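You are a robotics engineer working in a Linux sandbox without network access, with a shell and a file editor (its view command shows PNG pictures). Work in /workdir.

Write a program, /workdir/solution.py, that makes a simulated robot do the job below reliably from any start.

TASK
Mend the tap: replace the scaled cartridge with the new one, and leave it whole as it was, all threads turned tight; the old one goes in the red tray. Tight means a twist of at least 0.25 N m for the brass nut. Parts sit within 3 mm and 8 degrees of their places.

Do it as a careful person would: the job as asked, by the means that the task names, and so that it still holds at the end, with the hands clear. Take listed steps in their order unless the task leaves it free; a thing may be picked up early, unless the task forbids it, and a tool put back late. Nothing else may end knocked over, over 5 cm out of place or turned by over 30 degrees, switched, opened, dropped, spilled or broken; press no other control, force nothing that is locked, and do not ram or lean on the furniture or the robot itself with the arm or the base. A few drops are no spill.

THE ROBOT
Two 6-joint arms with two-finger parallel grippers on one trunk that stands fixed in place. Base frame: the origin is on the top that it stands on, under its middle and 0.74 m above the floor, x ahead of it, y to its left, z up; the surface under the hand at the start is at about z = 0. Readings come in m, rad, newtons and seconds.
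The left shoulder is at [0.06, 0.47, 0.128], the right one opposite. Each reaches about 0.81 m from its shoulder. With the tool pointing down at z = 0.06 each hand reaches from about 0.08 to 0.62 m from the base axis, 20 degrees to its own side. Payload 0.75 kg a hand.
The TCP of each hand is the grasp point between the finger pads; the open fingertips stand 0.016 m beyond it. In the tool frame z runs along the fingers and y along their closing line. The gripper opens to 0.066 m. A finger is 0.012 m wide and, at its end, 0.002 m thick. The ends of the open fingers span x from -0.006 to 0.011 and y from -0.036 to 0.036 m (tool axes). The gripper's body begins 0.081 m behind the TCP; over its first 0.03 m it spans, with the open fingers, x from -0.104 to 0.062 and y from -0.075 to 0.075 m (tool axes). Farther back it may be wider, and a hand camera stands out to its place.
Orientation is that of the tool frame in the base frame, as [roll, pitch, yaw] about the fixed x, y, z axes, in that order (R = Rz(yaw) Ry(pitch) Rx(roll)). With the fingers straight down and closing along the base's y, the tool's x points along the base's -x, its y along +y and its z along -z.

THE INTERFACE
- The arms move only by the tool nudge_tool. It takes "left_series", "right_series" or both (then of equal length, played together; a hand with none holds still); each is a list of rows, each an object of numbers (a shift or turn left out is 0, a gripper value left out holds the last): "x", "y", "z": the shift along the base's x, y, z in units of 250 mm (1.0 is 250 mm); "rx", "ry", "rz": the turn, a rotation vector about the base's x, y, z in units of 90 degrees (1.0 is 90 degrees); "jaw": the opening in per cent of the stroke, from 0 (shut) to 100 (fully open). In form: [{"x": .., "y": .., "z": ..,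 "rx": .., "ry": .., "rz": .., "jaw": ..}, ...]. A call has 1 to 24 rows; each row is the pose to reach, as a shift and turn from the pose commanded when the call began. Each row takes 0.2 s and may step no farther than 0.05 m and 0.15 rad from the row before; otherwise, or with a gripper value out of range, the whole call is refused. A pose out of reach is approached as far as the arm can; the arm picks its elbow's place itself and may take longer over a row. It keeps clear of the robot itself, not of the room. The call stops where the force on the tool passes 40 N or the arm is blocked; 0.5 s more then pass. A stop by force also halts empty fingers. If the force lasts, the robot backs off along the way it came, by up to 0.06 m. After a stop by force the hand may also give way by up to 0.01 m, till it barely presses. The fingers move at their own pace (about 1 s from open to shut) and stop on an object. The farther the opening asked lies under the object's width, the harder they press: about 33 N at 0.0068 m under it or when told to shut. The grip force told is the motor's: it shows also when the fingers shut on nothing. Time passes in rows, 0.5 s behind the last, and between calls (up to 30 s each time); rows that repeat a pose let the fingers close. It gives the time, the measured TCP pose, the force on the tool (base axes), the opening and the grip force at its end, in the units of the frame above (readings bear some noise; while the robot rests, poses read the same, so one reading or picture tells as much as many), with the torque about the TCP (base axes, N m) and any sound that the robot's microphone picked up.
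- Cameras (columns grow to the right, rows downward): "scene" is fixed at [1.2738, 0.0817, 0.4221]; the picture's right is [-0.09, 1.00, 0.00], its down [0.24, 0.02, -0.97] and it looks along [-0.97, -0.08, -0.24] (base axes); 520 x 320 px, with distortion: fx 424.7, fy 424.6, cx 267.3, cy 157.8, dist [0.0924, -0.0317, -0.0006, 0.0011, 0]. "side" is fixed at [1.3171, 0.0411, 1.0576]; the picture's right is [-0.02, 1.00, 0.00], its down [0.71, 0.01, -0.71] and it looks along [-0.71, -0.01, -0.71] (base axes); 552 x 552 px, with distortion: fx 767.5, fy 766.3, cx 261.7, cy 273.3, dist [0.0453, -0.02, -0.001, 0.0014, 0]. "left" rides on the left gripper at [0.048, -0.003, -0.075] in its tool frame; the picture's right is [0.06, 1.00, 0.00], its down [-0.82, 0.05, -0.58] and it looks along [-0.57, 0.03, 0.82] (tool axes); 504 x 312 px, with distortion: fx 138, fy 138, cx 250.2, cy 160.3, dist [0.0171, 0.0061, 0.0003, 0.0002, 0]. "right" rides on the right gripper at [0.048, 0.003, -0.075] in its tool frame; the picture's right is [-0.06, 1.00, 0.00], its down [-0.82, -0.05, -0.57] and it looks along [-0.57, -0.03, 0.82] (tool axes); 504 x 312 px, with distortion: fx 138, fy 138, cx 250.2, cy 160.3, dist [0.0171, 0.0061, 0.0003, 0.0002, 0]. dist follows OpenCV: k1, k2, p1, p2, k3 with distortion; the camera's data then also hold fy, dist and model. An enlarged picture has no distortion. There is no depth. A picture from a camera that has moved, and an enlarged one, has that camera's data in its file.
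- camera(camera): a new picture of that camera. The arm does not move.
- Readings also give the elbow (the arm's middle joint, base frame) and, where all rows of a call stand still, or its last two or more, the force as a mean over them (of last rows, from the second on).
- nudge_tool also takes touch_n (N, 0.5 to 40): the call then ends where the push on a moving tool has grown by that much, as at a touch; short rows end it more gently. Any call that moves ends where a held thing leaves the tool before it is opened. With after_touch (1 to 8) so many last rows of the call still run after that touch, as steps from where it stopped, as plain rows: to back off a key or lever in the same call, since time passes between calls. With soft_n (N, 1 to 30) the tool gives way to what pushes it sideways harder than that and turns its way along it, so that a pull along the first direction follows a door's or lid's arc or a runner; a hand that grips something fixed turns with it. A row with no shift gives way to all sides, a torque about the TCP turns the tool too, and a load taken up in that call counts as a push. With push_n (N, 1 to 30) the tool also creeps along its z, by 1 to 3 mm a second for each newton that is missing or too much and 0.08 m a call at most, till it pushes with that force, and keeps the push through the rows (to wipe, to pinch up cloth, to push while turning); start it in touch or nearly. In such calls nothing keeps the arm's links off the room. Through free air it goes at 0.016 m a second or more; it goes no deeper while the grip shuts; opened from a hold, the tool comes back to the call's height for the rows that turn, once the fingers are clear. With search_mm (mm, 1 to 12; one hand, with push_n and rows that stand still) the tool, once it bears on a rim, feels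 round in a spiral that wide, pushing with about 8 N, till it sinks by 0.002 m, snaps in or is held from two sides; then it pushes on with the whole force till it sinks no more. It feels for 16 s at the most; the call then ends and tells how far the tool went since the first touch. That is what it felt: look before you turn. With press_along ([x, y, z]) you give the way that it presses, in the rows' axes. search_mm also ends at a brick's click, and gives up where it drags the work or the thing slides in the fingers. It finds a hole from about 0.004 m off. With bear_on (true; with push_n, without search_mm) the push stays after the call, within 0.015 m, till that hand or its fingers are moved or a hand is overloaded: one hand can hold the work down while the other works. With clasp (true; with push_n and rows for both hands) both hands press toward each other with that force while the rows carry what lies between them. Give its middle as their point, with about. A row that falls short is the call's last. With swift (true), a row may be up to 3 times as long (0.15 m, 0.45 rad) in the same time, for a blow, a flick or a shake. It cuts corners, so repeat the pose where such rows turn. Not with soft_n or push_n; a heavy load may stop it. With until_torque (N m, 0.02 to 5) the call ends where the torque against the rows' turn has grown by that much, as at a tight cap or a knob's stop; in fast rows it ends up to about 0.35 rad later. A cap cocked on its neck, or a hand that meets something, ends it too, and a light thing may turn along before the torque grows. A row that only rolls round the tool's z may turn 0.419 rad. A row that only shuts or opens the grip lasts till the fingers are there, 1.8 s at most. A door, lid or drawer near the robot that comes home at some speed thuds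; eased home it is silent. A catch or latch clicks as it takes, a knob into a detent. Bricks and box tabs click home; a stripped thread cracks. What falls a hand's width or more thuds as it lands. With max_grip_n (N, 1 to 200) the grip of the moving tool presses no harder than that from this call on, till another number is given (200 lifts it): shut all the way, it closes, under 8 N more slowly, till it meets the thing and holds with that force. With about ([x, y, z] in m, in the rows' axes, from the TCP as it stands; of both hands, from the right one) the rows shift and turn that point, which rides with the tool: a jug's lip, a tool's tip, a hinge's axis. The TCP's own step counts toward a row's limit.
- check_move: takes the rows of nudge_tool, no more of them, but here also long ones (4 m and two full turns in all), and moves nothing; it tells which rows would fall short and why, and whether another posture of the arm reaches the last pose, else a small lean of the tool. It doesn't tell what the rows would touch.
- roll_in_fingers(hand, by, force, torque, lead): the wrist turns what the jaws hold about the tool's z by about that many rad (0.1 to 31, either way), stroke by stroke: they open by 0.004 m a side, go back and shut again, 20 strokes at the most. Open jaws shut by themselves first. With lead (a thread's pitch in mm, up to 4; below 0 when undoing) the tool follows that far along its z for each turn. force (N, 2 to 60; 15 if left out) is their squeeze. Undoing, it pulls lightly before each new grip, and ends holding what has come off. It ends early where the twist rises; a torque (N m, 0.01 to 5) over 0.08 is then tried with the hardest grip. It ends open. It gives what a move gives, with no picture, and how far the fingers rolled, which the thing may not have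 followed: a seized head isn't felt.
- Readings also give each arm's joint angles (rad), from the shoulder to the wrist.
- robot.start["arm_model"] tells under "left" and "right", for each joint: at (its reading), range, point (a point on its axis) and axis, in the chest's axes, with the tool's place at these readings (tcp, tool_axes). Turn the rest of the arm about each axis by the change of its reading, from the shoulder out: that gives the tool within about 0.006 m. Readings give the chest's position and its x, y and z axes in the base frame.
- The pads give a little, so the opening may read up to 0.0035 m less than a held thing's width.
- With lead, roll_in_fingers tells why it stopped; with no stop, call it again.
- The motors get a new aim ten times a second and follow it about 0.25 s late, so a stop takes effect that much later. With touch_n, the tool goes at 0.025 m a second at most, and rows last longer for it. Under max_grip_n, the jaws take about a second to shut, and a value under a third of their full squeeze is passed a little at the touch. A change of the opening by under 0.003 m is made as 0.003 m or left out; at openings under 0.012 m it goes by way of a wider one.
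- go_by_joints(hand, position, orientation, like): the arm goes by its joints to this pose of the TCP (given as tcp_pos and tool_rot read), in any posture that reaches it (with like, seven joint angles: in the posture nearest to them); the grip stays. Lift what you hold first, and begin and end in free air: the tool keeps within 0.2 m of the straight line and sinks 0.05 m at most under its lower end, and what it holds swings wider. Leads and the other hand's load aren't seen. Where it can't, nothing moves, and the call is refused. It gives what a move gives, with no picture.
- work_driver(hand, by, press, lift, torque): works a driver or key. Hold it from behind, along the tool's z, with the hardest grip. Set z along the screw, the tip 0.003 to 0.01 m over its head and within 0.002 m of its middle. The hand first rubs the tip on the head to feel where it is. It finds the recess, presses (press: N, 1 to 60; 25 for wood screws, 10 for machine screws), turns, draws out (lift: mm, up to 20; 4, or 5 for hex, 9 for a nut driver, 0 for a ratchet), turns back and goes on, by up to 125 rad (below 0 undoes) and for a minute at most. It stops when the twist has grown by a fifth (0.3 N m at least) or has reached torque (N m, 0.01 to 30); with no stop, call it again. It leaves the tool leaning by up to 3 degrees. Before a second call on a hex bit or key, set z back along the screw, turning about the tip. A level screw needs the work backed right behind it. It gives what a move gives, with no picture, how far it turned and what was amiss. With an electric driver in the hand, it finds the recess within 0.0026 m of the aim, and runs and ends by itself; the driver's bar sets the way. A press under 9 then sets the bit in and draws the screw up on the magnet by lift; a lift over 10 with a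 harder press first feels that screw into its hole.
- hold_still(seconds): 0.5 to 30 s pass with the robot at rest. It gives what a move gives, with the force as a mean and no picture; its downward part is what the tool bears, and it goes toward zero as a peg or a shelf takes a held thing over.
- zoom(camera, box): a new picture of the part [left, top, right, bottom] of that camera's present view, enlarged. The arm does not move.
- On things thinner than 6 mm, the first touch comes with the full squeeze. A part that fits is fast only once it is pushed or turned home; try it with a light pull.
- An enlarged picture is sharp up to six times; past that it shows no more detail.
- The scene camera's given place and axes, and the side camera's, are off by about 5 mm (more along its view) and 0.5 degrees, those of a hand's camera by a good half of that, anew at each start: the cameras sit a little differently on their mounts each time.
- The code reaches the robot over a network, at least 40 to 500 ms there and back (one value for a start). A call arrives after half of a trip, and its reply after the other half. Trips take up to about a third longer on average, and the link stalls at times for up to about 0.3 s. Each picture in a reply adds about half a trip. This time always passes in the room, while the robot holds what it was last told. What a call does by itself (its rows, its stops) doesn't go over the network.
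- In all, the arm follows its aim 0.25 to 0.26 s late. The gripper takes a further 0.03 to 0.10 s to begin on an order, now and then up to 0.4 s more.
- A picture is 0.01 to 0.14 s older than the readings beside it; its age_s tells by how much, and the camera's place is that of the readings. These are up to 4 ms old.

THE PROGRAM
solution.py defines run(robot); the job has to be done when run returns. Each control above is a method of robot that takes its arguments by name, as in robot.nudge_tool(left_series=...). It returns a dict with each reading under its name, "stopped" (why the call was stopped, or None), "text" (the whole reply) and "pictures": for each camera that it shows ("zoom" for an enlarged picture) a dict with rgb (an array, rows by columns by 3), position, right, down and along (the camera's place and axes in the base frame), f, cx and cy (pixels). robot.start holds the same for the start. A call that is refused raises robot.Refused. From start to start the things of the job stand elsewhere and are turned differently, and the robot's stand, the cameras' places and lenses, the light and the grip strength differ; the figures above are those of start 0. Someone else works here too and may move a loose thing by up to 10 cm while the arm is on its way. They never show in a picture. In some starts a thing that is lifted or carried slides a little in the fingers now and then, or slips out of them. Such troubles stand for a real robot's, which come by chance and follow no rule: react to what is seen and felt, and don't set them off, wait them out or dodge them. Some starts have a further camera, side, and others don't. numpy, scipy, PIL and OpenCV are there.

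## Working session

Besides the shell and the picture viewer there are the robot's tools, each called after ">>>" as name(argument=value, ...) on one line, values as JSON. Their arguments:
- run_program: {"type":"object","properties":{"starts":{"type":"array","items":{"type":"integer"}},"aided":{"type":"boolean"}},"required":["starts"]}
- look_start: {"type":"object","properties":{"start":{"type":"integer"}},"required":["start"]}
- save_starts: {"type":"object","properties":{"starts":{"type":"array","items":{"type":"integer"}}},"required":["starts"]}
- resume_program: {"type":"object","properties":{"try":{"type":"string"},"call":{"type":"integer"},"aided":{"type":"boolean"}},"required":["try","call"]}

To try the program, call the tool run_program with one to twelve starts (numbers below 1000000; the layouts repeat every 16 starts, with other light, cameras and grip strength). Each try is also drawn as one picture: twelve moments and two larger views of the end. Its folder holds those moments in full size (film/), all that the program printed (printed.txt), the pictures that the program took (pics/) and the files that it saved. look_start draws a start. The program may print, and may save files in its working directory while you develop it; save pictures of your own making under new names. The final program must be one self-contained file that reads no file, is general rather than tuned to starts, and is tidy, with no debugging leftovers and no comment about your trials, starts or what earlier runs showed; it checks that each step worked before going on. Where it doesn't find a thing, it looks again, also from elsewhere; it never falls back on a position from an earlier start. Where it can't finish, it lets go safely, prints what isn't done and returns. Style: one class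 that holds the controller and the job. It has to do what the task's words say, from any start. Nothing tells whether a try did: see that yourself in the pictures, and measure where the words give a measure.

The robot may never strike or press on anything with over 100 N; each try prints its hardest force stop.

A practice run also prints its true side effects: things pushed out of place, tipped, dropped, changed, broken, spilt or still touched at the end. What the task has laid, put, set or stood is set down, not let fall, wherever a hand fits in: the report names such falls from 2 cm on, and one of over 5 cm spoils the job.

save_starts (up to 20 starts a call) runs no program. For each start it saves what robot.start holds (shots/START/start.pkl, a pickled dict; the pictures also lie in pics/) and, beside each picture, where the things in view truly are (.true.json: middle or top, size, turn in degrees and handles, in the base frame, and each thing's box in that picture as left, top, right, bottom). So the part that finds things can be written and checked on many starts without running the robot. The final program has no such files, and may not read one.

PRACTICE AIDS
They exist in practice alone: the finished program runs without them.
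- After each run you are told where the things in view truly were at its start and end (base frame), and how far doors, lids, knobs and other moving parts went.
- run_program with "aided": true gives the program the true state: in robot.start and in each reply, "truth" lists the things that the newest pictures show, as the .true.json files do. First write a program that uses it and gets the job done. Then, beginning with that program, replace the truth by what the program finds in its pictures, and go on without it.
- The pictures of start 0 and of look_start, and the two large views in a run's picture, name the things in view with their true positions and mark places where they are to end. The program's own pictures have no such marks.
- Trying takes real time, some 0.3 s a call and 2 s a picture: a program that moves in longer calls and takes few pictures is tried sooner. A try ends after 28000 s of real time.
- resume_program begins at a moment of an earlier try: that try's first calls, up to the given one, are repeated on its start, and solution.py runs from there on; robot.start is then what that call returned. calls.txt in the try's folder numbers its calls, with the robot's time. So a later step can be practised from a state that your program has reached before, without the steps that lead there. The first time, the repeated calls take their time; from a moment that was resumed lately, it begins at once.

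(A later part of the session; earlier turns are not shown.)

View /workdir/v/a.png

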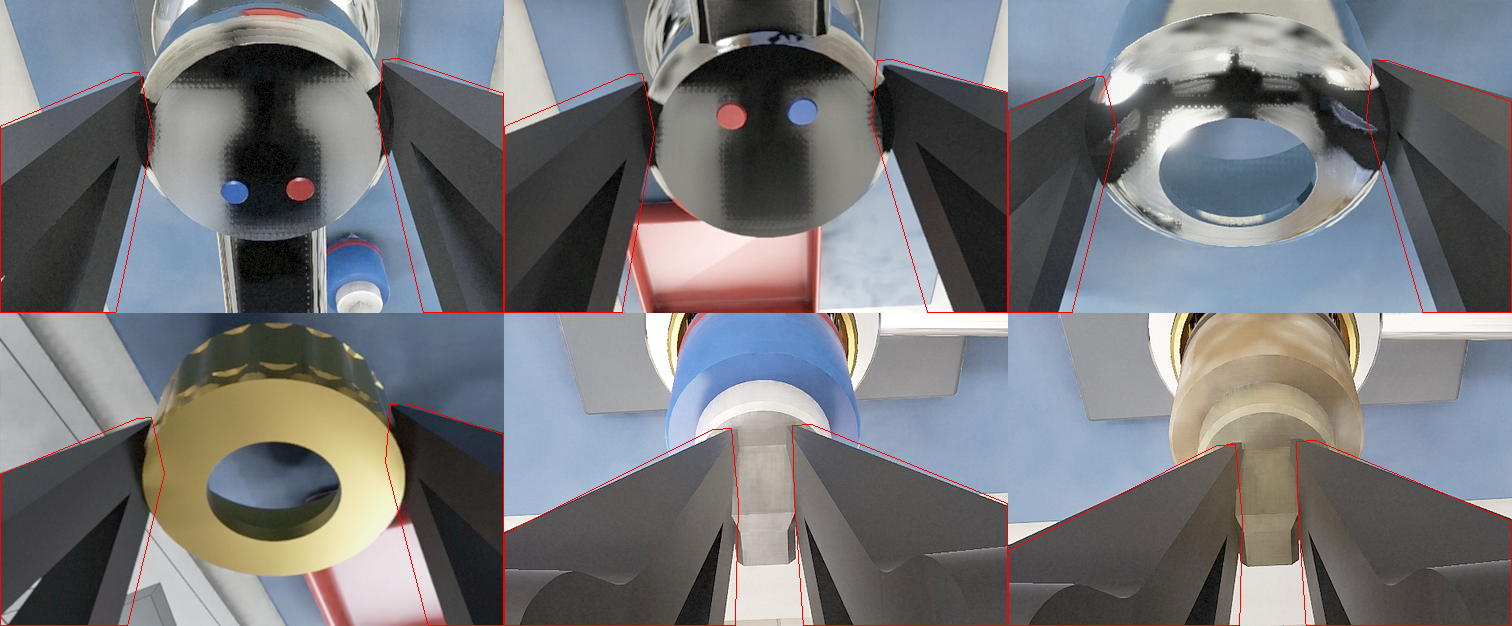

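```bash
cd /workdir/src; wc -l *; cat 1_head.py 2_vision.py
```

```text
  250 1_head.py
  331 2_vision.py
  270 3_arm.py
  269 4_plan.py
  288 5_see.py
  351 6_job.py
 1759 total
"""Mend the tap: lever, dome and nut off, scaled cartridge to the tray, new one in, all back on."""
from collections import namedtuple
from contextlib import suppress
from functools import lru_cache

import cv2
import numpy as np
from scipy.ndimage import gaussian_filter1d
from scipy.spatial.transform import Rotation

UP = np.array([0.0, 0.0, 1.0])
TURN = 2 * np.pi
OLD, NEW = "old cartridge", "new cartridge"

# ---- The things of the job (m). The tap's frame is on its axis, with x along the spout. ----

# Length, width, foot, top, edge radius, step between the points at which an edge is measured.
BOXES = {"mat": (0.5, 0.22, 0.0, 0.008, 0.001, 0.008),
         "plate": (0.14, 0.11, 0.008, 0.024, 0.0015, 0.004),
         "tray": (0.095, 0.1155, 0.008, 0.028, 0.0015, 0.005)}
MAT_TOP, TRAY_FLOOR, PLATE_TOP, NECK_TOP, STEM_TOP = 0.008, 0.012, 0.024, 0.1, 0.136
THREAD_LENGTH, THREAD_TURNS, HUB_TOP = 0.004, 2.6, 0.025
# The leaflet's face leans back from its front edge, which its x runs along, onto a prop.
LEAFLET_WIDTH, LEAFLET_SLOPE, LEAFLET_PROP = 0.42, np.array([0, 0.152, 0.265]), np.array([0, -0.041, 0.265])

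# A solid is a box with rounded upright edges: middle x and y, half x and y, radius, foot, top.
SOLIDS = {"plate": [(0, 0, 0.07, 0.055, 0, 0, PLATE_TOP)],
          "body": [(0, 0, 0, 0, 0.029, 0, 0.088), (0, 0, 0, 0, 0.0215, 0, NECK_TOP)],
          "spout": [(0.048, 0, 0.028, 0.016, 0, 0.043, 0.069), (0.1, 0, 0.026, 0.016, 0, 0.05, 0.078)],
          "tray": [(side * x, side * y, 0.0475 - x, 0.058 - y, 0, 0, 0.028)
                   for x, y in ((0.045, 0), (0, 0.0555)) for side in (-1, 1)],
          "lever": [(0, 0, 0, 0, 0.023, 0, HUB_TOP), (0.04, 0, 0.02, 0.01, 0, 0.018, 0.03),
                    (0.078, 0, 0.017, 0.01, 0, 0.024, 0.035)],
          "dome": [(0, 0, 0, 0, 0.028, 0, 0.032)],
          "nut": [(0, 0, 0, 0, 0.025, 0, 0.02)],
          OLD: [(0, 0, 0, 0, 0.0175, 0, 0.035), (0, 0, 0, 0, 0.012, 0.035, 0.042), (0, 0, 0.0045, 0.0045, 0, 0.042, 0.062)]}
SOLIDS[NEW] = SOLIDS[OLD]

# A part's frame is at the middle of its foot.
#   middle, size: a ball that holds it.       period: the turn after which it looks the same.
#   seat: its height on the tap.              leeway: how much higher it may look when just set on.
#   entry: the height that it must clear there.
#   grips: the pads' middle, the width that the jaws then read, and the number of ways round; the first is for the tap.
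#   steepest: how far the hand may lean at the tap.
#   attitudes: turns about x, then y, in which it can be let go, best first; from under 1 rad it tips upright.
Part = namedtuple("Part", "middle size period seat leeway entry grips steepest attitudes")
ROUND_ATTITUDES = [(0, 0), (0, 0.5), (0, 0.9), (0, TURN / 4), (0, TURN / 2)]
CARTRIDGE = Part(0.027 * UP, 0.035, TURN / 4, 0.074, 0.002, NECK_TOP, [(0.0535 * UP, 0.0077, 4), (0.021 * UP, 0.034, 24)],
                 0.45, [(0, 0), (0, TURN / 4)])
PARTS = {"lever": Part(np.array([0.015, 0, 0.016]), 0.075, TURN, 0.122, 0.006, STEM_TOP,
                       [(0.013 * UP, 0.0453, 24), (0.005 * UP, 0.0453, 24)]
                       + [((x, 0, z), 0.019, 2) for x, z in ((0.04, 0.023), (0.04, 0.017), (0.075, 0.028), (0.075, 0.021))],
                       0.3, [(0, 0), (0, -0.5), (0.5, 0), (-0.5, 0), (0, -0.9), (0.8, 0), (-0.8, 0),
                             (TURN / 4, 0), (-TURN / 4, 0), (TURN / 4, -0.6), (-TURN / 4, -0.6), (0, 3.02)]),
         "dome": Part(0.016 * UP, 0.032, 0, 0.088, 0.003, STEM_TOP, [(0.016 * UP, 0.0552, 24)], 0.3, ROUND_ATTITUDES),
         "nut": Part(0.01 * UP, 0.028, 0, 0.092, 0.007, STEM_TOP, [(z * UP, 0.0487, 24) for z in (0.0115, 0.007)], 0.3, ROUND_ATTITUDES),
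         OLD: CARTRIDGE._replace(steepest=0.3), NEW: CARTRIDGE}
# The lever also stays when tipped onto its handle.
TIPPED = np.array([[0.9, 0, 0.436, 0.002], [0, 1, 0, 0], [-0.436, 0, 0.9, 0.01], [0, 0, 0, 1]])
Grasp = namedtuple("Grasp", "tool width")  # the tool's pose in a part's frame; what the jaws then read
TIGHT = 0.4  # N m
SURE = 0.55  # the likeness from which a thing counts as seen

# ---- The robot ----

JAW, PAD, WRIST, UPPER_ARM, FOREARM = 0.066, 0.008, 0.2, 0.306, 0.3
ROLL_LIMIT = 2.85
# The corners of a finger as the hand's camera sees it; y counts from its pad.
FINGER = np.array([[0.008, 0.001, 0.017], [0.008, 0.004, 0.017], [0.014, 0.02, -0.03], [0.018, 0.045, -0.06],
                   [-0.06, 0.07, -0.1], [-0.025, 0.001, -0.08], [-0.006, 0.001, 0.017]])
STIFFNESS = np.array([43, 265, 227, 10, 37, 10.0])
# How far the command leads each joint (rad) while it goes back and while it goes on.
SLACK = np.array([[-2.4, 0, -13, -2, -3, -4.5], [1.5, -3, 0.5, 2, 4, 4]]) / 1000
SLACK_PER_M = np.array([[0, -94, 0, 0, 0, 0], [0] * 6]) / 1000

# The state of the Kalman filter, as spreads at the start: joint offsets, errors of the cameras'
# mounts, places (x, y, yaw) of the boxes, and what is left over in a single picture.
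SPREADS = {"left": [0.03, 0.02, 0.03, 0.06, 0.05, 0.02], "right": [0.03, 0.02, 0.03, 0.06, 0.05, 0.02],
           "left eye": [0.002] * 3 + [0.005] * 3, "right eye": [0.002] * 3 + [0.005] * 3,
           "scene": [0.005, 0.005, 0.01] + [0.008] * 3, "side": [0.005, 0.005, 0.01] + [0.008] * 3,
           "mat": [0.004, 0.004, 0.02], "plate": [0.004, 0.004, 0.02], "tray": [0.008, 0.008, 0.05],
           "jitter": [0.0004] * 3 + [0.001] * 3}
ENDS = np.cumsum([len(spread) for spread in SPREADS.values()])
AT = {name: slice(end - len(spread), end) for (name, spread), end in zip(SPREADS.items(), ENDS)}
STATES = ENDS[-1]


class Retry(Exception):
    """A step went amiss and may be begun again."""


class GiveUp(Exception):
    """The job can't be finished."""


# ---- Geometry. Poses are 4 x 4 matrices; most helpers also take stacks of them. ----

def length(v):
    return np.linalg.norm(v, axis=-1)


def unit(v):
    return v / np.maximum(length(v), 1e-12)[..., None]


def dot(a, b):
    return (a * b).sum(-1)


def vector(*parts):
    return np.stack(np.broadcast_arrays(*parts), -1).astype(float)


def rot(v):
    v = np.asarray(v, float)
    if v.ndim == 1:
        return cv2.Rodrigues(v)[0]
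    return Rotation.from_rotvec(v.reshape(-1, 3)).as_matrix().reshape(v.shape + (3,))


def pose(R=np.eye(3), p=(0, 0, 0)):
    T = np.zeros(np.broadcast_shapes(R.shape[:-2], np.shape(p)[:-1]) + (4, 4))
    T[..., :3, :3], T[..., :3, 3], T[..., 3, 3] = R, p, 1
    return T


def inv(T):
    R = np.swapaxes(T[..., :3, :3], -1, -2)
    return pose(R, -dot(R, T[..., None, :3, 3]))


def put(T, P):
    P = np.asarray(P, float)
    return P @ np.swapaxes(T[..., :3, :3], -1, -2) + (T[..., :3, 3] if P.ndim == 1 else T[..., None, :3, 3])


def flat(x, y, yaw, z=0.0):
    return pose(rot(vector(0, 0, yaw)), vector(x, y, z))


def tilted(attitude):
    return Rotation.from_euler("xy", attitude).as_matrix()


def yaw_of(T):
    return np.arctan2(T[..., 1, 0], T[..., 0, 0])


def nudged(T, x):
    """T shifted by x[:3] and turned about its own origin by x[3:], both in the base's axes."""
    return pose(rot(x[..., 3:]) @ T[..., :3, :3], T[..., :3, 3] + x[..., :3])


def jolted(T, pivot, x):
    """The same, but turned about a point of its own frame."""
    return nudged(T @ pose(p=pivot), x) @ pose(p=-pivot)


def lifted(T, by):
    return pose(p=vector(0, 0, by)) @ T


def gap(A, B):
    """The nudge that takes A to B."""
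    return np.r_[B[:3, 3] - A[:3, 3], Rotation.from_matrix(B[:3, :3] @ A[:3, :3].T).as_rotvec()]


def down(p, heading, lean=0.0):
    """The tool with its pads' middle at p, its fingers down and leaning toward the heading."""
    R = rot(vector(0, 0, heading)) @ rot(vector(0, -lean, 0)) @ np.diag([-1.0, 1.0, -1.0])
    return pose(R, p - PAD * R[..., 2])


def rigid(axes, p):
    u, _, vt = np.linalg.svd(np.array(axes, float).T)
    return pose(u @ vt, p)


def twists(T):
    """Shifts along and turns about the axes of T, as columns (shift at the origin, turn)."""
    R, p = T[:3, :3], T[:3, 3]
    return np.block([[R, np.cross(p, R.T).T], [np.zeros((3, 3)), R]])


def around(n):
    return np.arange(n) * TURN / n


def grid(*axes):
    return np.stack(np.meshgrid(*axes, indexing="ij"), -1).reshape(-1, len(axes)).astype(float)


def circle(r, z, n=24):
    return vector(r * np.cos(around(n)), r * np.sin(around(n)), z)


def outline(solid):
    """Points on the rims of a solid."""
    x, y, half_x, half_y, r, foot, top = solid
    if r:
        return np.vstack([circle(r, foot, 12), circle(r, top, 12), vector(0, 0, [foot, top])])
    return grid(np.linspace(x - half_x, x + half_x, 3), [y - half_y, y + half_y], [foot, top])


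def distance(solid, P, overhang=False):
    """How far the points are outside a solid; what lies under it counts as inside, unless it may overhang."""
    x, y, half_x, half_y, r, foot, top = solid
    a, b = np.abs(P[..., 0] - x) - half_x, np.abs(P[..., 1] - y) - half_y
    side = np.hypot(a.clip(0), b.clip(0)) + np.maximum(a, b).clip(None, 0) - r
    end = np.maximum(foot - P[..., 2], P[..., 2] - top) if overhang else P[..., 2] - top
    return np.hypot(side.clip(0), end.clip(0)) + np.maximum(side, end).clip(None, 0)


@lru_cache(None)
def shape(name):
    return np.vstack([outline(solid) for solid in SOLIDS[name]])


@lru_cache(None)
def hand_points(opening):
    """Points on the outside of the fingers, the gripper's body and the wrist, in the tool frame."""
    fingers = [grid([-0.007 - 0.18 * up, 0.007 + 0.18 * up], side * (opening / 2 + np.array([0, 0.003 + 0.55 * up])), [0.016 - up])
               for side in (-1, 1) for up in (0, 0.008, 0.016, 0.026, 0.038, 0.052, 0.066)]
    rail = grid([-0.03, 0, 0.03], np.linspace(-0.075, 0.075, 7), [-0.081])
    cameras = grid([-0.104, -0.08, -0.055, 0.062], [-0.028, 0, 0.028], [-0.078])
    return np.vstack(fingers + [rail, cameras, grid([-0.104, 0.062], [-0.028, 0.028], [-0.13]), circle(0.045, -WRIST, 8)])


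def opening_for(width):
    return min(width + 0.016, JAW)


@lru_cache(None)
def grasps(name, at_tap=False):
    """The ways to take a part. Each holds rows of tool poses; those in one row hold it alike, by its symmetry."""
    part, found = PARTS[name], []
    leans = np.arange(-21, 21) * 0.15
    for point, width, ways in part.grips[:1] if at_tap else part.grips:
        lean, heading = grid(leans[np.abs(leans) < (part.steepest + 0.01 if at_tap else 4)], around(ways)).T
        shy = 0.006 * np.abs(np.sin(lean)) * np.cos(lean)  # so that the corner of a leaning fingertip goes no deeper
        tools = down(point + np.outer(shy, UP), heading, lean).reshape(-1, ways if part.period < TURN else 1, 4, 4)
        P = put(tools[:, 0], np.vstack([hand_points(width + 0.004), hand_points(opening_for(width))]))
        room = np.min([distance(solid, P, True) for solid in SOLIDS[name]], (0, 2))
        found.append(Grasp(tools[room > 0.0005], width))
    return found


def some(rows, count):
    """The indices of at most so many of the rows, from all over them."""
    return np.random.default_rng(0).permutation(len(rows))[:count]


# ---- Pictures: dicts with rgb, the camera's pose T, its lens and what has been worked out. ----

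def project(pic, P):
    return through_lens(pic, put(inv(pic["T"]), P))


def through_lens(pic, Q):
    z = np.maximum(Q[..., 2], 1e-4)
    x, y = Q[..., 0] / z, Q[..., 1] / z
    if pic["dist"].any():
        k1, k2, p1, p2, k3 = pic["dist"]
        r = np.minimum(x * x + y * y, pic["field"])
        g = 1 + r * (k1 + r * (k2 + r * k3))
        x, y = x * g + 2 * p1 * x * y + p2 * (r + 2 * x * x), y * g + p1 * (r + 2 * y * y) + 2 * p2 * x * y
    return np.stack([x, y], -1) * pic["f"] + pic["c"]


def on_level(pic, uv, z):
    """Where the rays through these pixels meet the height z."""
    seen = (np.asarray(uv, float) - pic["c"]) / pic["f"]
    xy = cv2.undistortPoints(seen.reshape(-1, 1, 2), np.eye(3), pic["dist"]).reshape(-1, 2)
    way, eye = vector(*xy.T, 1) @ pic["T"][:3, :3].T, pic["T"][:3, 3]
    return eye + way * ((z - eye[2]) / way[:, 2].clip(None, -1e-3))[:, None]


def sample(image, uv, how=cv2.INTER_LINEAR):
    uv = uv.astype(np.float32)
    return cv2.remap(image, uv[..., 0], uv[..., 1], how, borderMode=cv2.BORDER_REPLICATE)


def inside(pic, uv, margin=1):
    return ((uv > margin) & (uv < np.array(pic["rgb"].shape[1::-1]) - 1 - margin)).all(-1)


def paint(mask, pic, P):
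    """Marks the hull of the points in the mask."""
    P = P[put(inv(pic["T"]), P)[:, 2] > 0.002]
    if len(P) > 2:
        cv2.fillConvexPoly(mask, cv2.convexHull(project(pic, P).clip(-3000, 3000).round().astype(np.int32)), 1)


def blueness(logs):
    return logs[..., 2] - logs[..., 0]


def redness(logs):
    return logs[..., 0] - logs[..., 1]


def ramp(value, none, full):
    return ((value - none) / (full - none)).clip(0, 1)


# ---- The edges of the mat, the tap's plate and the tray tell the cameras where they are. ----

def box_edges(name, eye):
    """Points on a box's outline as seen from the eye: place, direction, outward, radius, side."""
    long, wide, foot, top, r, step = BOXES[name]
    rows = []
    for side, out in enumerate(circle(1, 0, 4)):
        half, run = (wide / 2, long) if side % 2 else (long / 2, wide)
        along = np.cross(UP, out)
        z = foot + r if eye @ out > half else top - r
        for s in np.linspace(0.01 - run / 2, run / 2 - 0.01, int(run / step)):
            rows.append(np.r_[out * (half - r) + along * s + z * UP, along, out, r, side])
    return np.array(rows)


def limb(E, T, eye):
    """Where the view grazes the rounded edges E of a box at T; their directions; outward."""
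    P, along, out = put(T, E[:, :3]), E[:, 3:6] @ T[:3, :3].T, E[:, 6:9] @ T[:3, :3].T
    across = unit(np.cross(along, P - eye))
    across *= np.where(dot(across, out) < 0, -1, 1)[:, None]
    return P + across * E[:, 9:10], along, across


def edge_score(name, a, b):
    """How much the log colours a inside and b outside look like that box's edge."""
    brighter = (b - a).mean(-1)
    if name == "mat":
        return np.minimum(blueness(a - b) - 0.2, brighter) * (redness(b) < 0.3) * (blueness(a) > 0.25)
    if name == "plate":
        return (blueness(b - a) - 0.12) * (redness(a) < 0.15) * (brighter > -0.3) * (blueness(b) > 0.3)
    return (redness(a - b) - 0.3) * (redness(a) > 0.3)


def find_edges(pic, name, T, reach, mask):
    """Seeks the box's outline within reach pixels: the points found, their pixels and normals,
    and how many were in view."""
    E = box_edges(name, put(inv(T), pic["T"][:3, 3]))
    P, along, across = limb(E, T, pic["T"][:3, 3])
    at = project(pic, P)
    along = unit(project(pic, P + 1e-4 * along) - at)
    normal = along[:, ::-1] * [1, -1]
    normal *= np.sign(dot(normal, project(pic, P + 1e-4 * across) - at))[:, None]
    s = np.arange(-reach - 4, reach + 4.01, 0.5)
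    uv = at[:, None] + s[:, None] * normal[:, None]
    colour = sum(sample(pic["rgb"], uv + k * along[:, None]) for k in (-1, 0, 1)) / 3
    free = inside(pic, uv) & (put(inv(pic["T"]), P)[:, 2:] > 0.01) & (sample(mask, uv, cv2.INTER_NEAREST) == 0)
    free = free & np.roll(free, 5, 1) & np.roll(free, -5, 1) & (np.abs(s) <= reach)
    logs = gaussian_filter1d(np.log(colour + 12), 1.2, axis=1)
    score = edge_score(name, np.roll(logs, 5, 1), np.roll(logs, -5, 1)) * free * (1 - 0.5 * (s / reach) ** 2).clip(0)
    i, j = np.arange(len(E)), score.argmax(1)
    found = score[i, j] > 0.05
    j = j.clip(8, len(s) - 9)
    near = colour[i[:, None], j[:, None] + np.arange(-8, 9)]
    change = np.array([-1.0, 0, 1]) if name == "plate" else (near[:, -3:].mean(1) - near[:, :3].mean(1))[:, None]
    slope = gaussian_filter1d(dot(near, change), 1.3, axis=1, order=1, mode="nearest")
    k = slope[:, 1:-1].argmax(1) + 1
    before, peak, after = slope[i, k - 1], slope[i, k], slope[i, k + 1]
    fine = (0.5 * (before - after) / np.minimum(before - 2 * peak + after, -1e-9)).clip(-1, 1)
    at = at + (s[j] + 0.5 * (k - 8 + fine))[:, None] * normal
    return E[found], at[found], normal[found], int(free[:, len(s) // 2].sum())


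def edge_errors(pic, T, E, at, normal):
    """How far the outline lies from the edges found (pixels), and how that changes as the box moves."""
    P = limb(E, T, pic["T"][:3, 3])[0]
    expected = project(pic, P)
    rate = np.stack([dot(project(pic, P + 1e-5 * way) - expected, normal) / 1e-5 for way in np.eye(3)], 1)
    return dot(expected - at, normal), np.hstack([rate, np.cross(P, rate)])


# ---- Things are found by their looks: points on their edges and on their coloured faces. ----

EDGE, SKEW, BLUE, VIVID, RED, BRASS, DARK, PALE = range(8)


def layers(pic, blur):
    """Per pixel: the direction of an edge (as a doubled angle) and how far it is of each colour."""
    if "layers" not in pic:
        logs = cv2.GaussianBlur(np.log(pic["rgb"] + 20), (0, 0), 0.8)
        dy, dx = np.gradient(logs, axis=(0, 1))
        xx, yy, xy = (cv2.GaussianBlur(dot(a, b), (0, 0), 0.7) for a, b in ((dx, dx), (dy, dy), (dx, dy)))
        strength = xx + yy + 0.04 ** 2
        blue, red, light = blueness(logs), redness(logs), logs.mean(-1)
        pic["layers"] = {0: np.stack([
            (xx - yy) / strength, 2 * xy / strength, ramp(blue, 0.25, 0.5), ramp(logs[..., 2] - logs[..., 1], 0.28, 0.42),
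            ramp(red, 0.3, 0.6), ramp(-blue, 0.2, 0.5) * ramp(red, 0.55, 0.35), ramp(light, 4.1, 3.7),
            ramp(light, 4.3, 4.8) * ramp(np.abs(blue), 0.45, 0.25)], -1).astype(np.float32)}
    if blur not in pic["layers"]:
        pic["layers"][blur] = cv2.GaussianBlur(pic["layers"][0], (0, 0), blur)
    return pic["layers"][blur]


def marks(P, layer, weight, along=UP, faces=(UP, UP), cone=0.0):
    """Rows of a look: place, direction, two faces of which one must face the eye within a cone (its
    cosine), layer and weight (below 0: anything but that colour)."""
    columns = [np.broadcast_to(v, P.shape) for v in (P, along, *faces)]
    return np.hstack(columns + [np.tile([cone, layer, weight / len(P)], (len(P), 1))])


def slanted(slope, n):
    """Directions all round, rising by that angle."""
    return circle(np.cos(slope), np.sin(slope), n)


def rim(r, z, weight, slopes=(0, 1.57), cone=0.0, n=24):
    """A round edge between two faces whose normals rise by these angles."""
    return marks(circle(r, z, n), EDGE, weight, np.cross(UP, circle(1, 0, n)), [slanted(a, n) for a in slopes], cone)


def curve(profile, weight, n=32):
    """A smooth round face (r, z, slope), which shows as an edge where the view grazes it; it has no direction."""
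    return np.vstack([marks(circle(r, z, n), EDGE, 8 * weight / len(profile), 0, [slanted(a, n)] * 2) for r, z, a in profile])


def wall(r, foot, top, weight):
    return curve([(r, z, 0) for z in np.linspace(foot, top, 4)], weight)


def ridge(a, b, weight, faces=(UP, UP), n=6):
    return marks(np.linspace(a, b, n), EDGE, weight, unit(np.subtract(b, a)), faces)


def bar(T, half, weight, n):
    """The long edges of a box at T, and those of its far end."""
    x, y, z = T[:3, :3].T * np.array(half)[:, None]
    rows = []
    for a, b in ((y, z), (z, -y), (-y, -z), (-z, y)):
        rows += [ridge(T[:3, 3] + a + b - 0.8 * x, T[:3, 3] + a + b + 0.8 * x, weight, unit(np.array([a, b])), n),
                 ridge(T[:3, 3] + x + a - 0.6 * b, T[:3, 3] + x + a + 0.6 * b, weight * length(b) / half[0], unit(np.array([a, x])), 3)]
    return np.vstack(rows)


def face(layer, r, z, weight, slope=1.57, n=12):
    return marks(circle(r, z, n), layer, weight, faces=[slanted(slope, n)] * 2, cone=0.15)


def spot(at, layer, r=0.0026):
    rows = np.vstack([rim(r, 0, 0.25, (1.57, 1.57), 0.2, 8), face(layer, r / 2, 0, 0.15, n=4)])
    rows[:, :3] += at
    return rows


def cartridge_look(body):
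    return [rim(0.0119, 0.0412, 1), rim(0.012, 0.0345, 0.6, (0.6, 0.6), 0.5), rim(0.017, 0.0346, 1),
            rim(0.0172, 0.0046, 0.5, (0, -1.57)), rim(0.0174, 0.0076, 0.4, (0, 0)), rim(0.0174, 0.0112, 0.4, (0, 0)),
            wall(0.0175, 0.013, 0.032, 0.6), bar(pose(rot([0, -TURN / 4, 0]), 0.0523 * UP), [0.009, 0.0045, 0.0045], 0.2, 4),
            face(body, 0.015, 0.035, 0.4), face(body, 0.0175, 0.022, 1.5, 0)]


def on_leaflet(*spots):
    """Points given by how far they lie along the leaflet (m) and up it (0 to 1)."""
    return np.array([[x + 0.004, -0.003, 0] + up * LEAFLET_SLOPE for x, up in spots])


LOOKS = {name: np.vstack(rows) for name, rows in {
    "work place": [marks(grid([-0.22, -0.1, 0.1, 0.16, 0.25], [-0.1, -0.07, 0.09], [MAT_TOP]), BLUE, 1),
                   marks(grid(np.linspace(-0.22, 0.25, 8), [-0.135, 0.125], [0]), BLUE, -0.7),
                   marks(grid([-0.255, 0.285], [-0.09, 0, 0.08], [0]), BLUE, -0.4),
                   marks(grid([-0.21, -0.175, -0.14], [-0.02, 0.025, 0.07], [0.025]), RED, 1),
                   marks(grid([-0.055, 0.055], [-0.04, 0.04], [PLATE_TOP]), BLUE, -0.3)],
    "tray": [marks(grid([-0.04, 0, 0.04], [-0.05, 0, 0.05], [0.025]), RED, 1),
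             marks(grid([-0.058, 0.058], [-0.05, 0, 0.05], [0.025]), RED, -0.3),
             marks(grid([-0.04, 0, 0.04], [-0.068, 0.068], [0.025]), RED, -0.3)],
    "leaflet": [marks(on_leaflet(*grid([0.062, 0.074], [0.14, 0.23, 0.32]), *grid([0.1, 0.14], [0.13, 0.33]), (-0.076, 0.17),
                                 (-0.04, 0.1), (-0.02, 0.085), (-0.06, 0.2), (-0.18, 0.615), (-0.15, 0.575)), DARK, 1),
                marks(on_leaflet(*grid(np.linspace(-0.13, 0.19, 6), [0.03, 0.95]), *grid([0.04, -0.09], [0.25, 0.33]),
                                 (0.17, 0.12), (0.17, 0.34), (-0.13, 0.72), (0.1, 0.7), (0, 0.7)), PALE, 1),
                marks(on_leaflet((0.034, 0.71), (0.05, 0.68), (0.067, 0.71)), BRASS, 0.3),
                *[ridge(*on_leaflet(a, b), 0.2) for a, b in (((0.054, 0.13), (0.054, 0.33)), ((0.06, 0.11), (0.145, 0.11)),
                                                             ((0.06, 0.352), (0.145, 0.352)))],
                *[ridge(*on_leaflet(a, b), 0.35, n=12) for a, b in (((-0.2, 1), (0.2, 1)), ((-0.2, 0), (0.2, 0)),
                                                                    ((-0.212, 0.35), (-0.212, 1)), ((0.208, 0.3), (0.208, 1)))]],
    "lever": [rim(0.0197, 0.025, 0.9, (0.6, 1.57)), rim(0.0228, 0.0205, 0.4, (0, 0.6)), wall(0.023, 0.002, 0.018, 0.4),
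              rim(0.0227, 0.0005, 0.9, (0, -1.57)), rim(0.009, 0, 0.6, (-1.57, -1.57), 0.2),
              bar(pose(rot([0, -0.14, 0]), [0.059, 0, 0.0265]), [0.036, 0.0099, 0.003], 0.5, 10),
              spot([0.008, 0.0058, 0.025], RED), spot([0.008, -0.0058, 0.025], VIVID)],
    "dome": [rim(0.014, 0.032, 1, (1.57, 1.57), 0.1), rim(0.028, 0.024, 0.7, (0, 0.3)), wall(0.028, 0.002, 0.022, 0.5),
             curve([(0.02 + 0.008 * np.cos(a), 0.023 + 0.008 * np.sin(a), a) for a in (0.25, 0.55, 0.85, 1.15)], 0.6),
             rim(0.028, 0, 1, (0, -1.57)), rim(0.0265, 0, 0.6, (-1.57, -1.57), 0.2),
             rim(0.0138, 0.0288, 0.7, (-1.83, -1.83), 0.78)],
    "nut": [rim(0.0127, 0.02, 1, (1.57, 1.57), 0.1), rim(0.024, 0.02, 1), wall(0.025, 0.003, 0.017, 0.4), rim(0.0247, 0, 1, (0, -1.57)),
            rim(0.0222, 0, 0.6, (-1.57, -1.57), 0.2), rim(0.0127, 0.0165, 0.8, (-1.9, -1.9), 0.68),
            face(BRASS, 0.018, 0.02, 0.6), face(BRASS, 0.023, 0, 0.6, -1.57), face(BRASS, 0.025, 0.01, 0.5, 0)],
    OLD: cartridge_look(BRASS),
    NEW: cartridge_look(VIVID) + [face(PALE, 0.009, 0.042, 0.4), face(RED, 0.0177, 0.009, 0.5, 0)],
}.items()}


def visible(look, eyes):
    """How much each mark of a look counts for eyes at these places in its frame."""
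    P = look[:, :3]
    far = np.sqrt(dot(eyes, eyes)[:, None] - 2 * eyes @ P.T + dot(P, P))
    facing = np.maximum(*[eyes @ n.T - dot(n, P) for n in (look[:, 6:9], look[:, 9:12])]) / far
    smooth = ~look[:, 3:6].any(1)
    return np.where(smooth, 1.6 - 10 * np.abs(facing), 8 * (facing - look[:, 12])).clip(0, 1) * np.abs(look[:, 14])


def likeness(pic, look, poses, blur=0):
    """How well the picture shows a thing of that look at each pose: 0 for chance, 1 at best. It is
    lower where less than the picture's least share of the thing would show."""
    if len(poses) > 600:
        return np.concatenate([likeness(pic, look, part, blur) for part in np.array_split(poses, len(poses) // 500 + 1)])
    look, T = look.astype(np.float32), (inv(pic["T"]) @ poses).astype(np.float32)
    weights = visible(look, -dot(np.swapaxes(T[:, :3, :3], 1, 2), T[:, None, :3, 3]))
    i, j = np.nonzero(weights)
    smooth, layer = ~look[:, 3:6].any(1), look[j, 13].astype(int)
    Q = (T[:, :3, :3] @ look[:, :3].T + T[:, :3, 3:])[i, :, j]
    A = (T[:, :3, :3] @ np.where(smooth[:, None], look[:, 6:9], look[:, 3:6]).T)[i, :, j]
    nx, ny = np.where(smooth[j], A.T[:2], np.cross(Q, A).T[:2])
    uv = through_lens(pic, Q)
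    seen = inside(pic, uv)
    u, v = (uv + 0.5).astype(int).T * seen
    weight, maps = weights[i, j] * seen * (pic["mask"][v, u] == 0), layers(pic, blur)
    value = maps[v, u, layer]
    value = np.where(layer == EDGE, (value * (nx * nx - ny * ny) + maps[v, u, SKEW] * 2 * nx * ny) / (nx * nx + ny * ny + 1e-12), value)
    value = np.where(look[j, 14] < 0, 1 - value, value)
    total, shown = (np.bincount(i, w, len(poses)) for w in (weight * value, weight))
    return total / np.maximum(shown, pic["least"] * weights.sum(1) + 1e-9)


def rating(pics, look, poses, within):
    """The likeness over several pictures, blurred so that a pose may be off by about so much."""
    far = [np.median(length(poses[:, :3, 3] - pic["T"][:3, 3])) for pic in pics]
    return np.mean([likeness(pic, look, poses, round(min(0.5 * within * pic["f"][0] / d, 8)))
                    for pic, d in zip(pics, far)], 0)


def seek(pics, look, T, steps, counts, pivot=np.zeros(3), axes=np.eye(3), doubt=0.01, tries=2):
    """Seeks a thing so many steps either way from the pose T: three shifts along the axes and three turns
    about them, round its pivot. Going far costs doubt. Gives the fits as (likeness, pose), the best first."""
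    random, free = np.random.default_rng(0), np.flatnonzero(steps)
    scale = (np.kron(np.eye(2), axes) * steps)[:, free]

    def merit(x, within):
        return rating(pics, look, jolted(T, pivot, x @ scale.T), within * steps[0]) - doubt * np.log1p(dot(x, x))

    seeds = grid(*[np.arange(-counts[k], counts[k] + 1) for k in free])
    score, fits = merit(seeds, 1), []
    for _ in range(tries):
        x, cov = seeds[score.argmax()], 0.5 * np.eye(len(free))
        score[length(seeds - x) < 2.5] = -1
        for _ in range(9):
            tried = random.multivariate_normal(x, cov, 160)
            best = tried[np.argsort(-merit(tried, np.sqrt(cov[0, 0])))[:16]]
            cov = 0.15 * cov + 0.85 * (best - x).T @ (best - x) / len(best)
            x = best.mean(0)
        fits.append((merit(x[None], 0)[0], jolted(T, pivot, scale @ x)))
    return sorted(fits, key=lambda fit: -fit[0])


def climb(pics, look, poses, pivot):
    """The pose that fits best, bred from the best of many by ever smaller jolts."""
    random, step = np.random.default_rng(0), 0.003
    poses = poses[np.argsort(-rating(pics, look, poses, 0.004))[:1500]]
    while step > 0.0006:
        jolts = random.normal(size=(len(poses), 6000 // len(poses) + 2, 6)) * np.repeat([0.7 * step, 25 * step], 3)
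        jolts[:, 0] = 0
        brood = jolted(poses[:, None], pivot, jolts)
        score = rating(pics, look, brood.reshape(-1, 4, 4), step).reshape(len(poses), -1)
        best = np.argsort(-score.max(1))[:len(poses) * 2 // 5 + 1]
        poses, step = brood[best, score.argmax(1)[best]], 0.78 * step
    return poses[0]


def clutter(pic, P, mask):
    """For a sheet of points 3 mm apart: how full of edges in all directions the unmasked picture is
    around each, as it is at a part but not at a straight edge; and how much of it shows there."""
    dy, dx = np.gradient(cv2.GaussianBlur(np.log(pic["rgb"] + 20), (0, 0), 0.7), axis=(0, 1))
    xx, yy, xy = dot(dx, dx), dot(dy, dy), dot(dx, dy)
    strength = xx + yy + 0.15 ** 2
    maps = np.stack([xx + yy, xx - yy, 2 * xy, strength], -1) * ((mask == 0) / strength)[..., None]
    uv = project(pic, P)
    shown = inside(pic, uv) & (put(inv(pic["T"]), P)[..., 2] > 0.02)
    disc = cv2.getStructuringElement(cv2.MORPH_ELLIPSE, (19, 19))
    sheet = cv2.filter2D(sample(cv2.GaussianBlur(maps, (0, 0), 1), uv) * shown[..., None], -1, disc / disc.sum())
    return sheet[..., 0] - length(sheet[..., 1:3]), sheet[..., 3]
```

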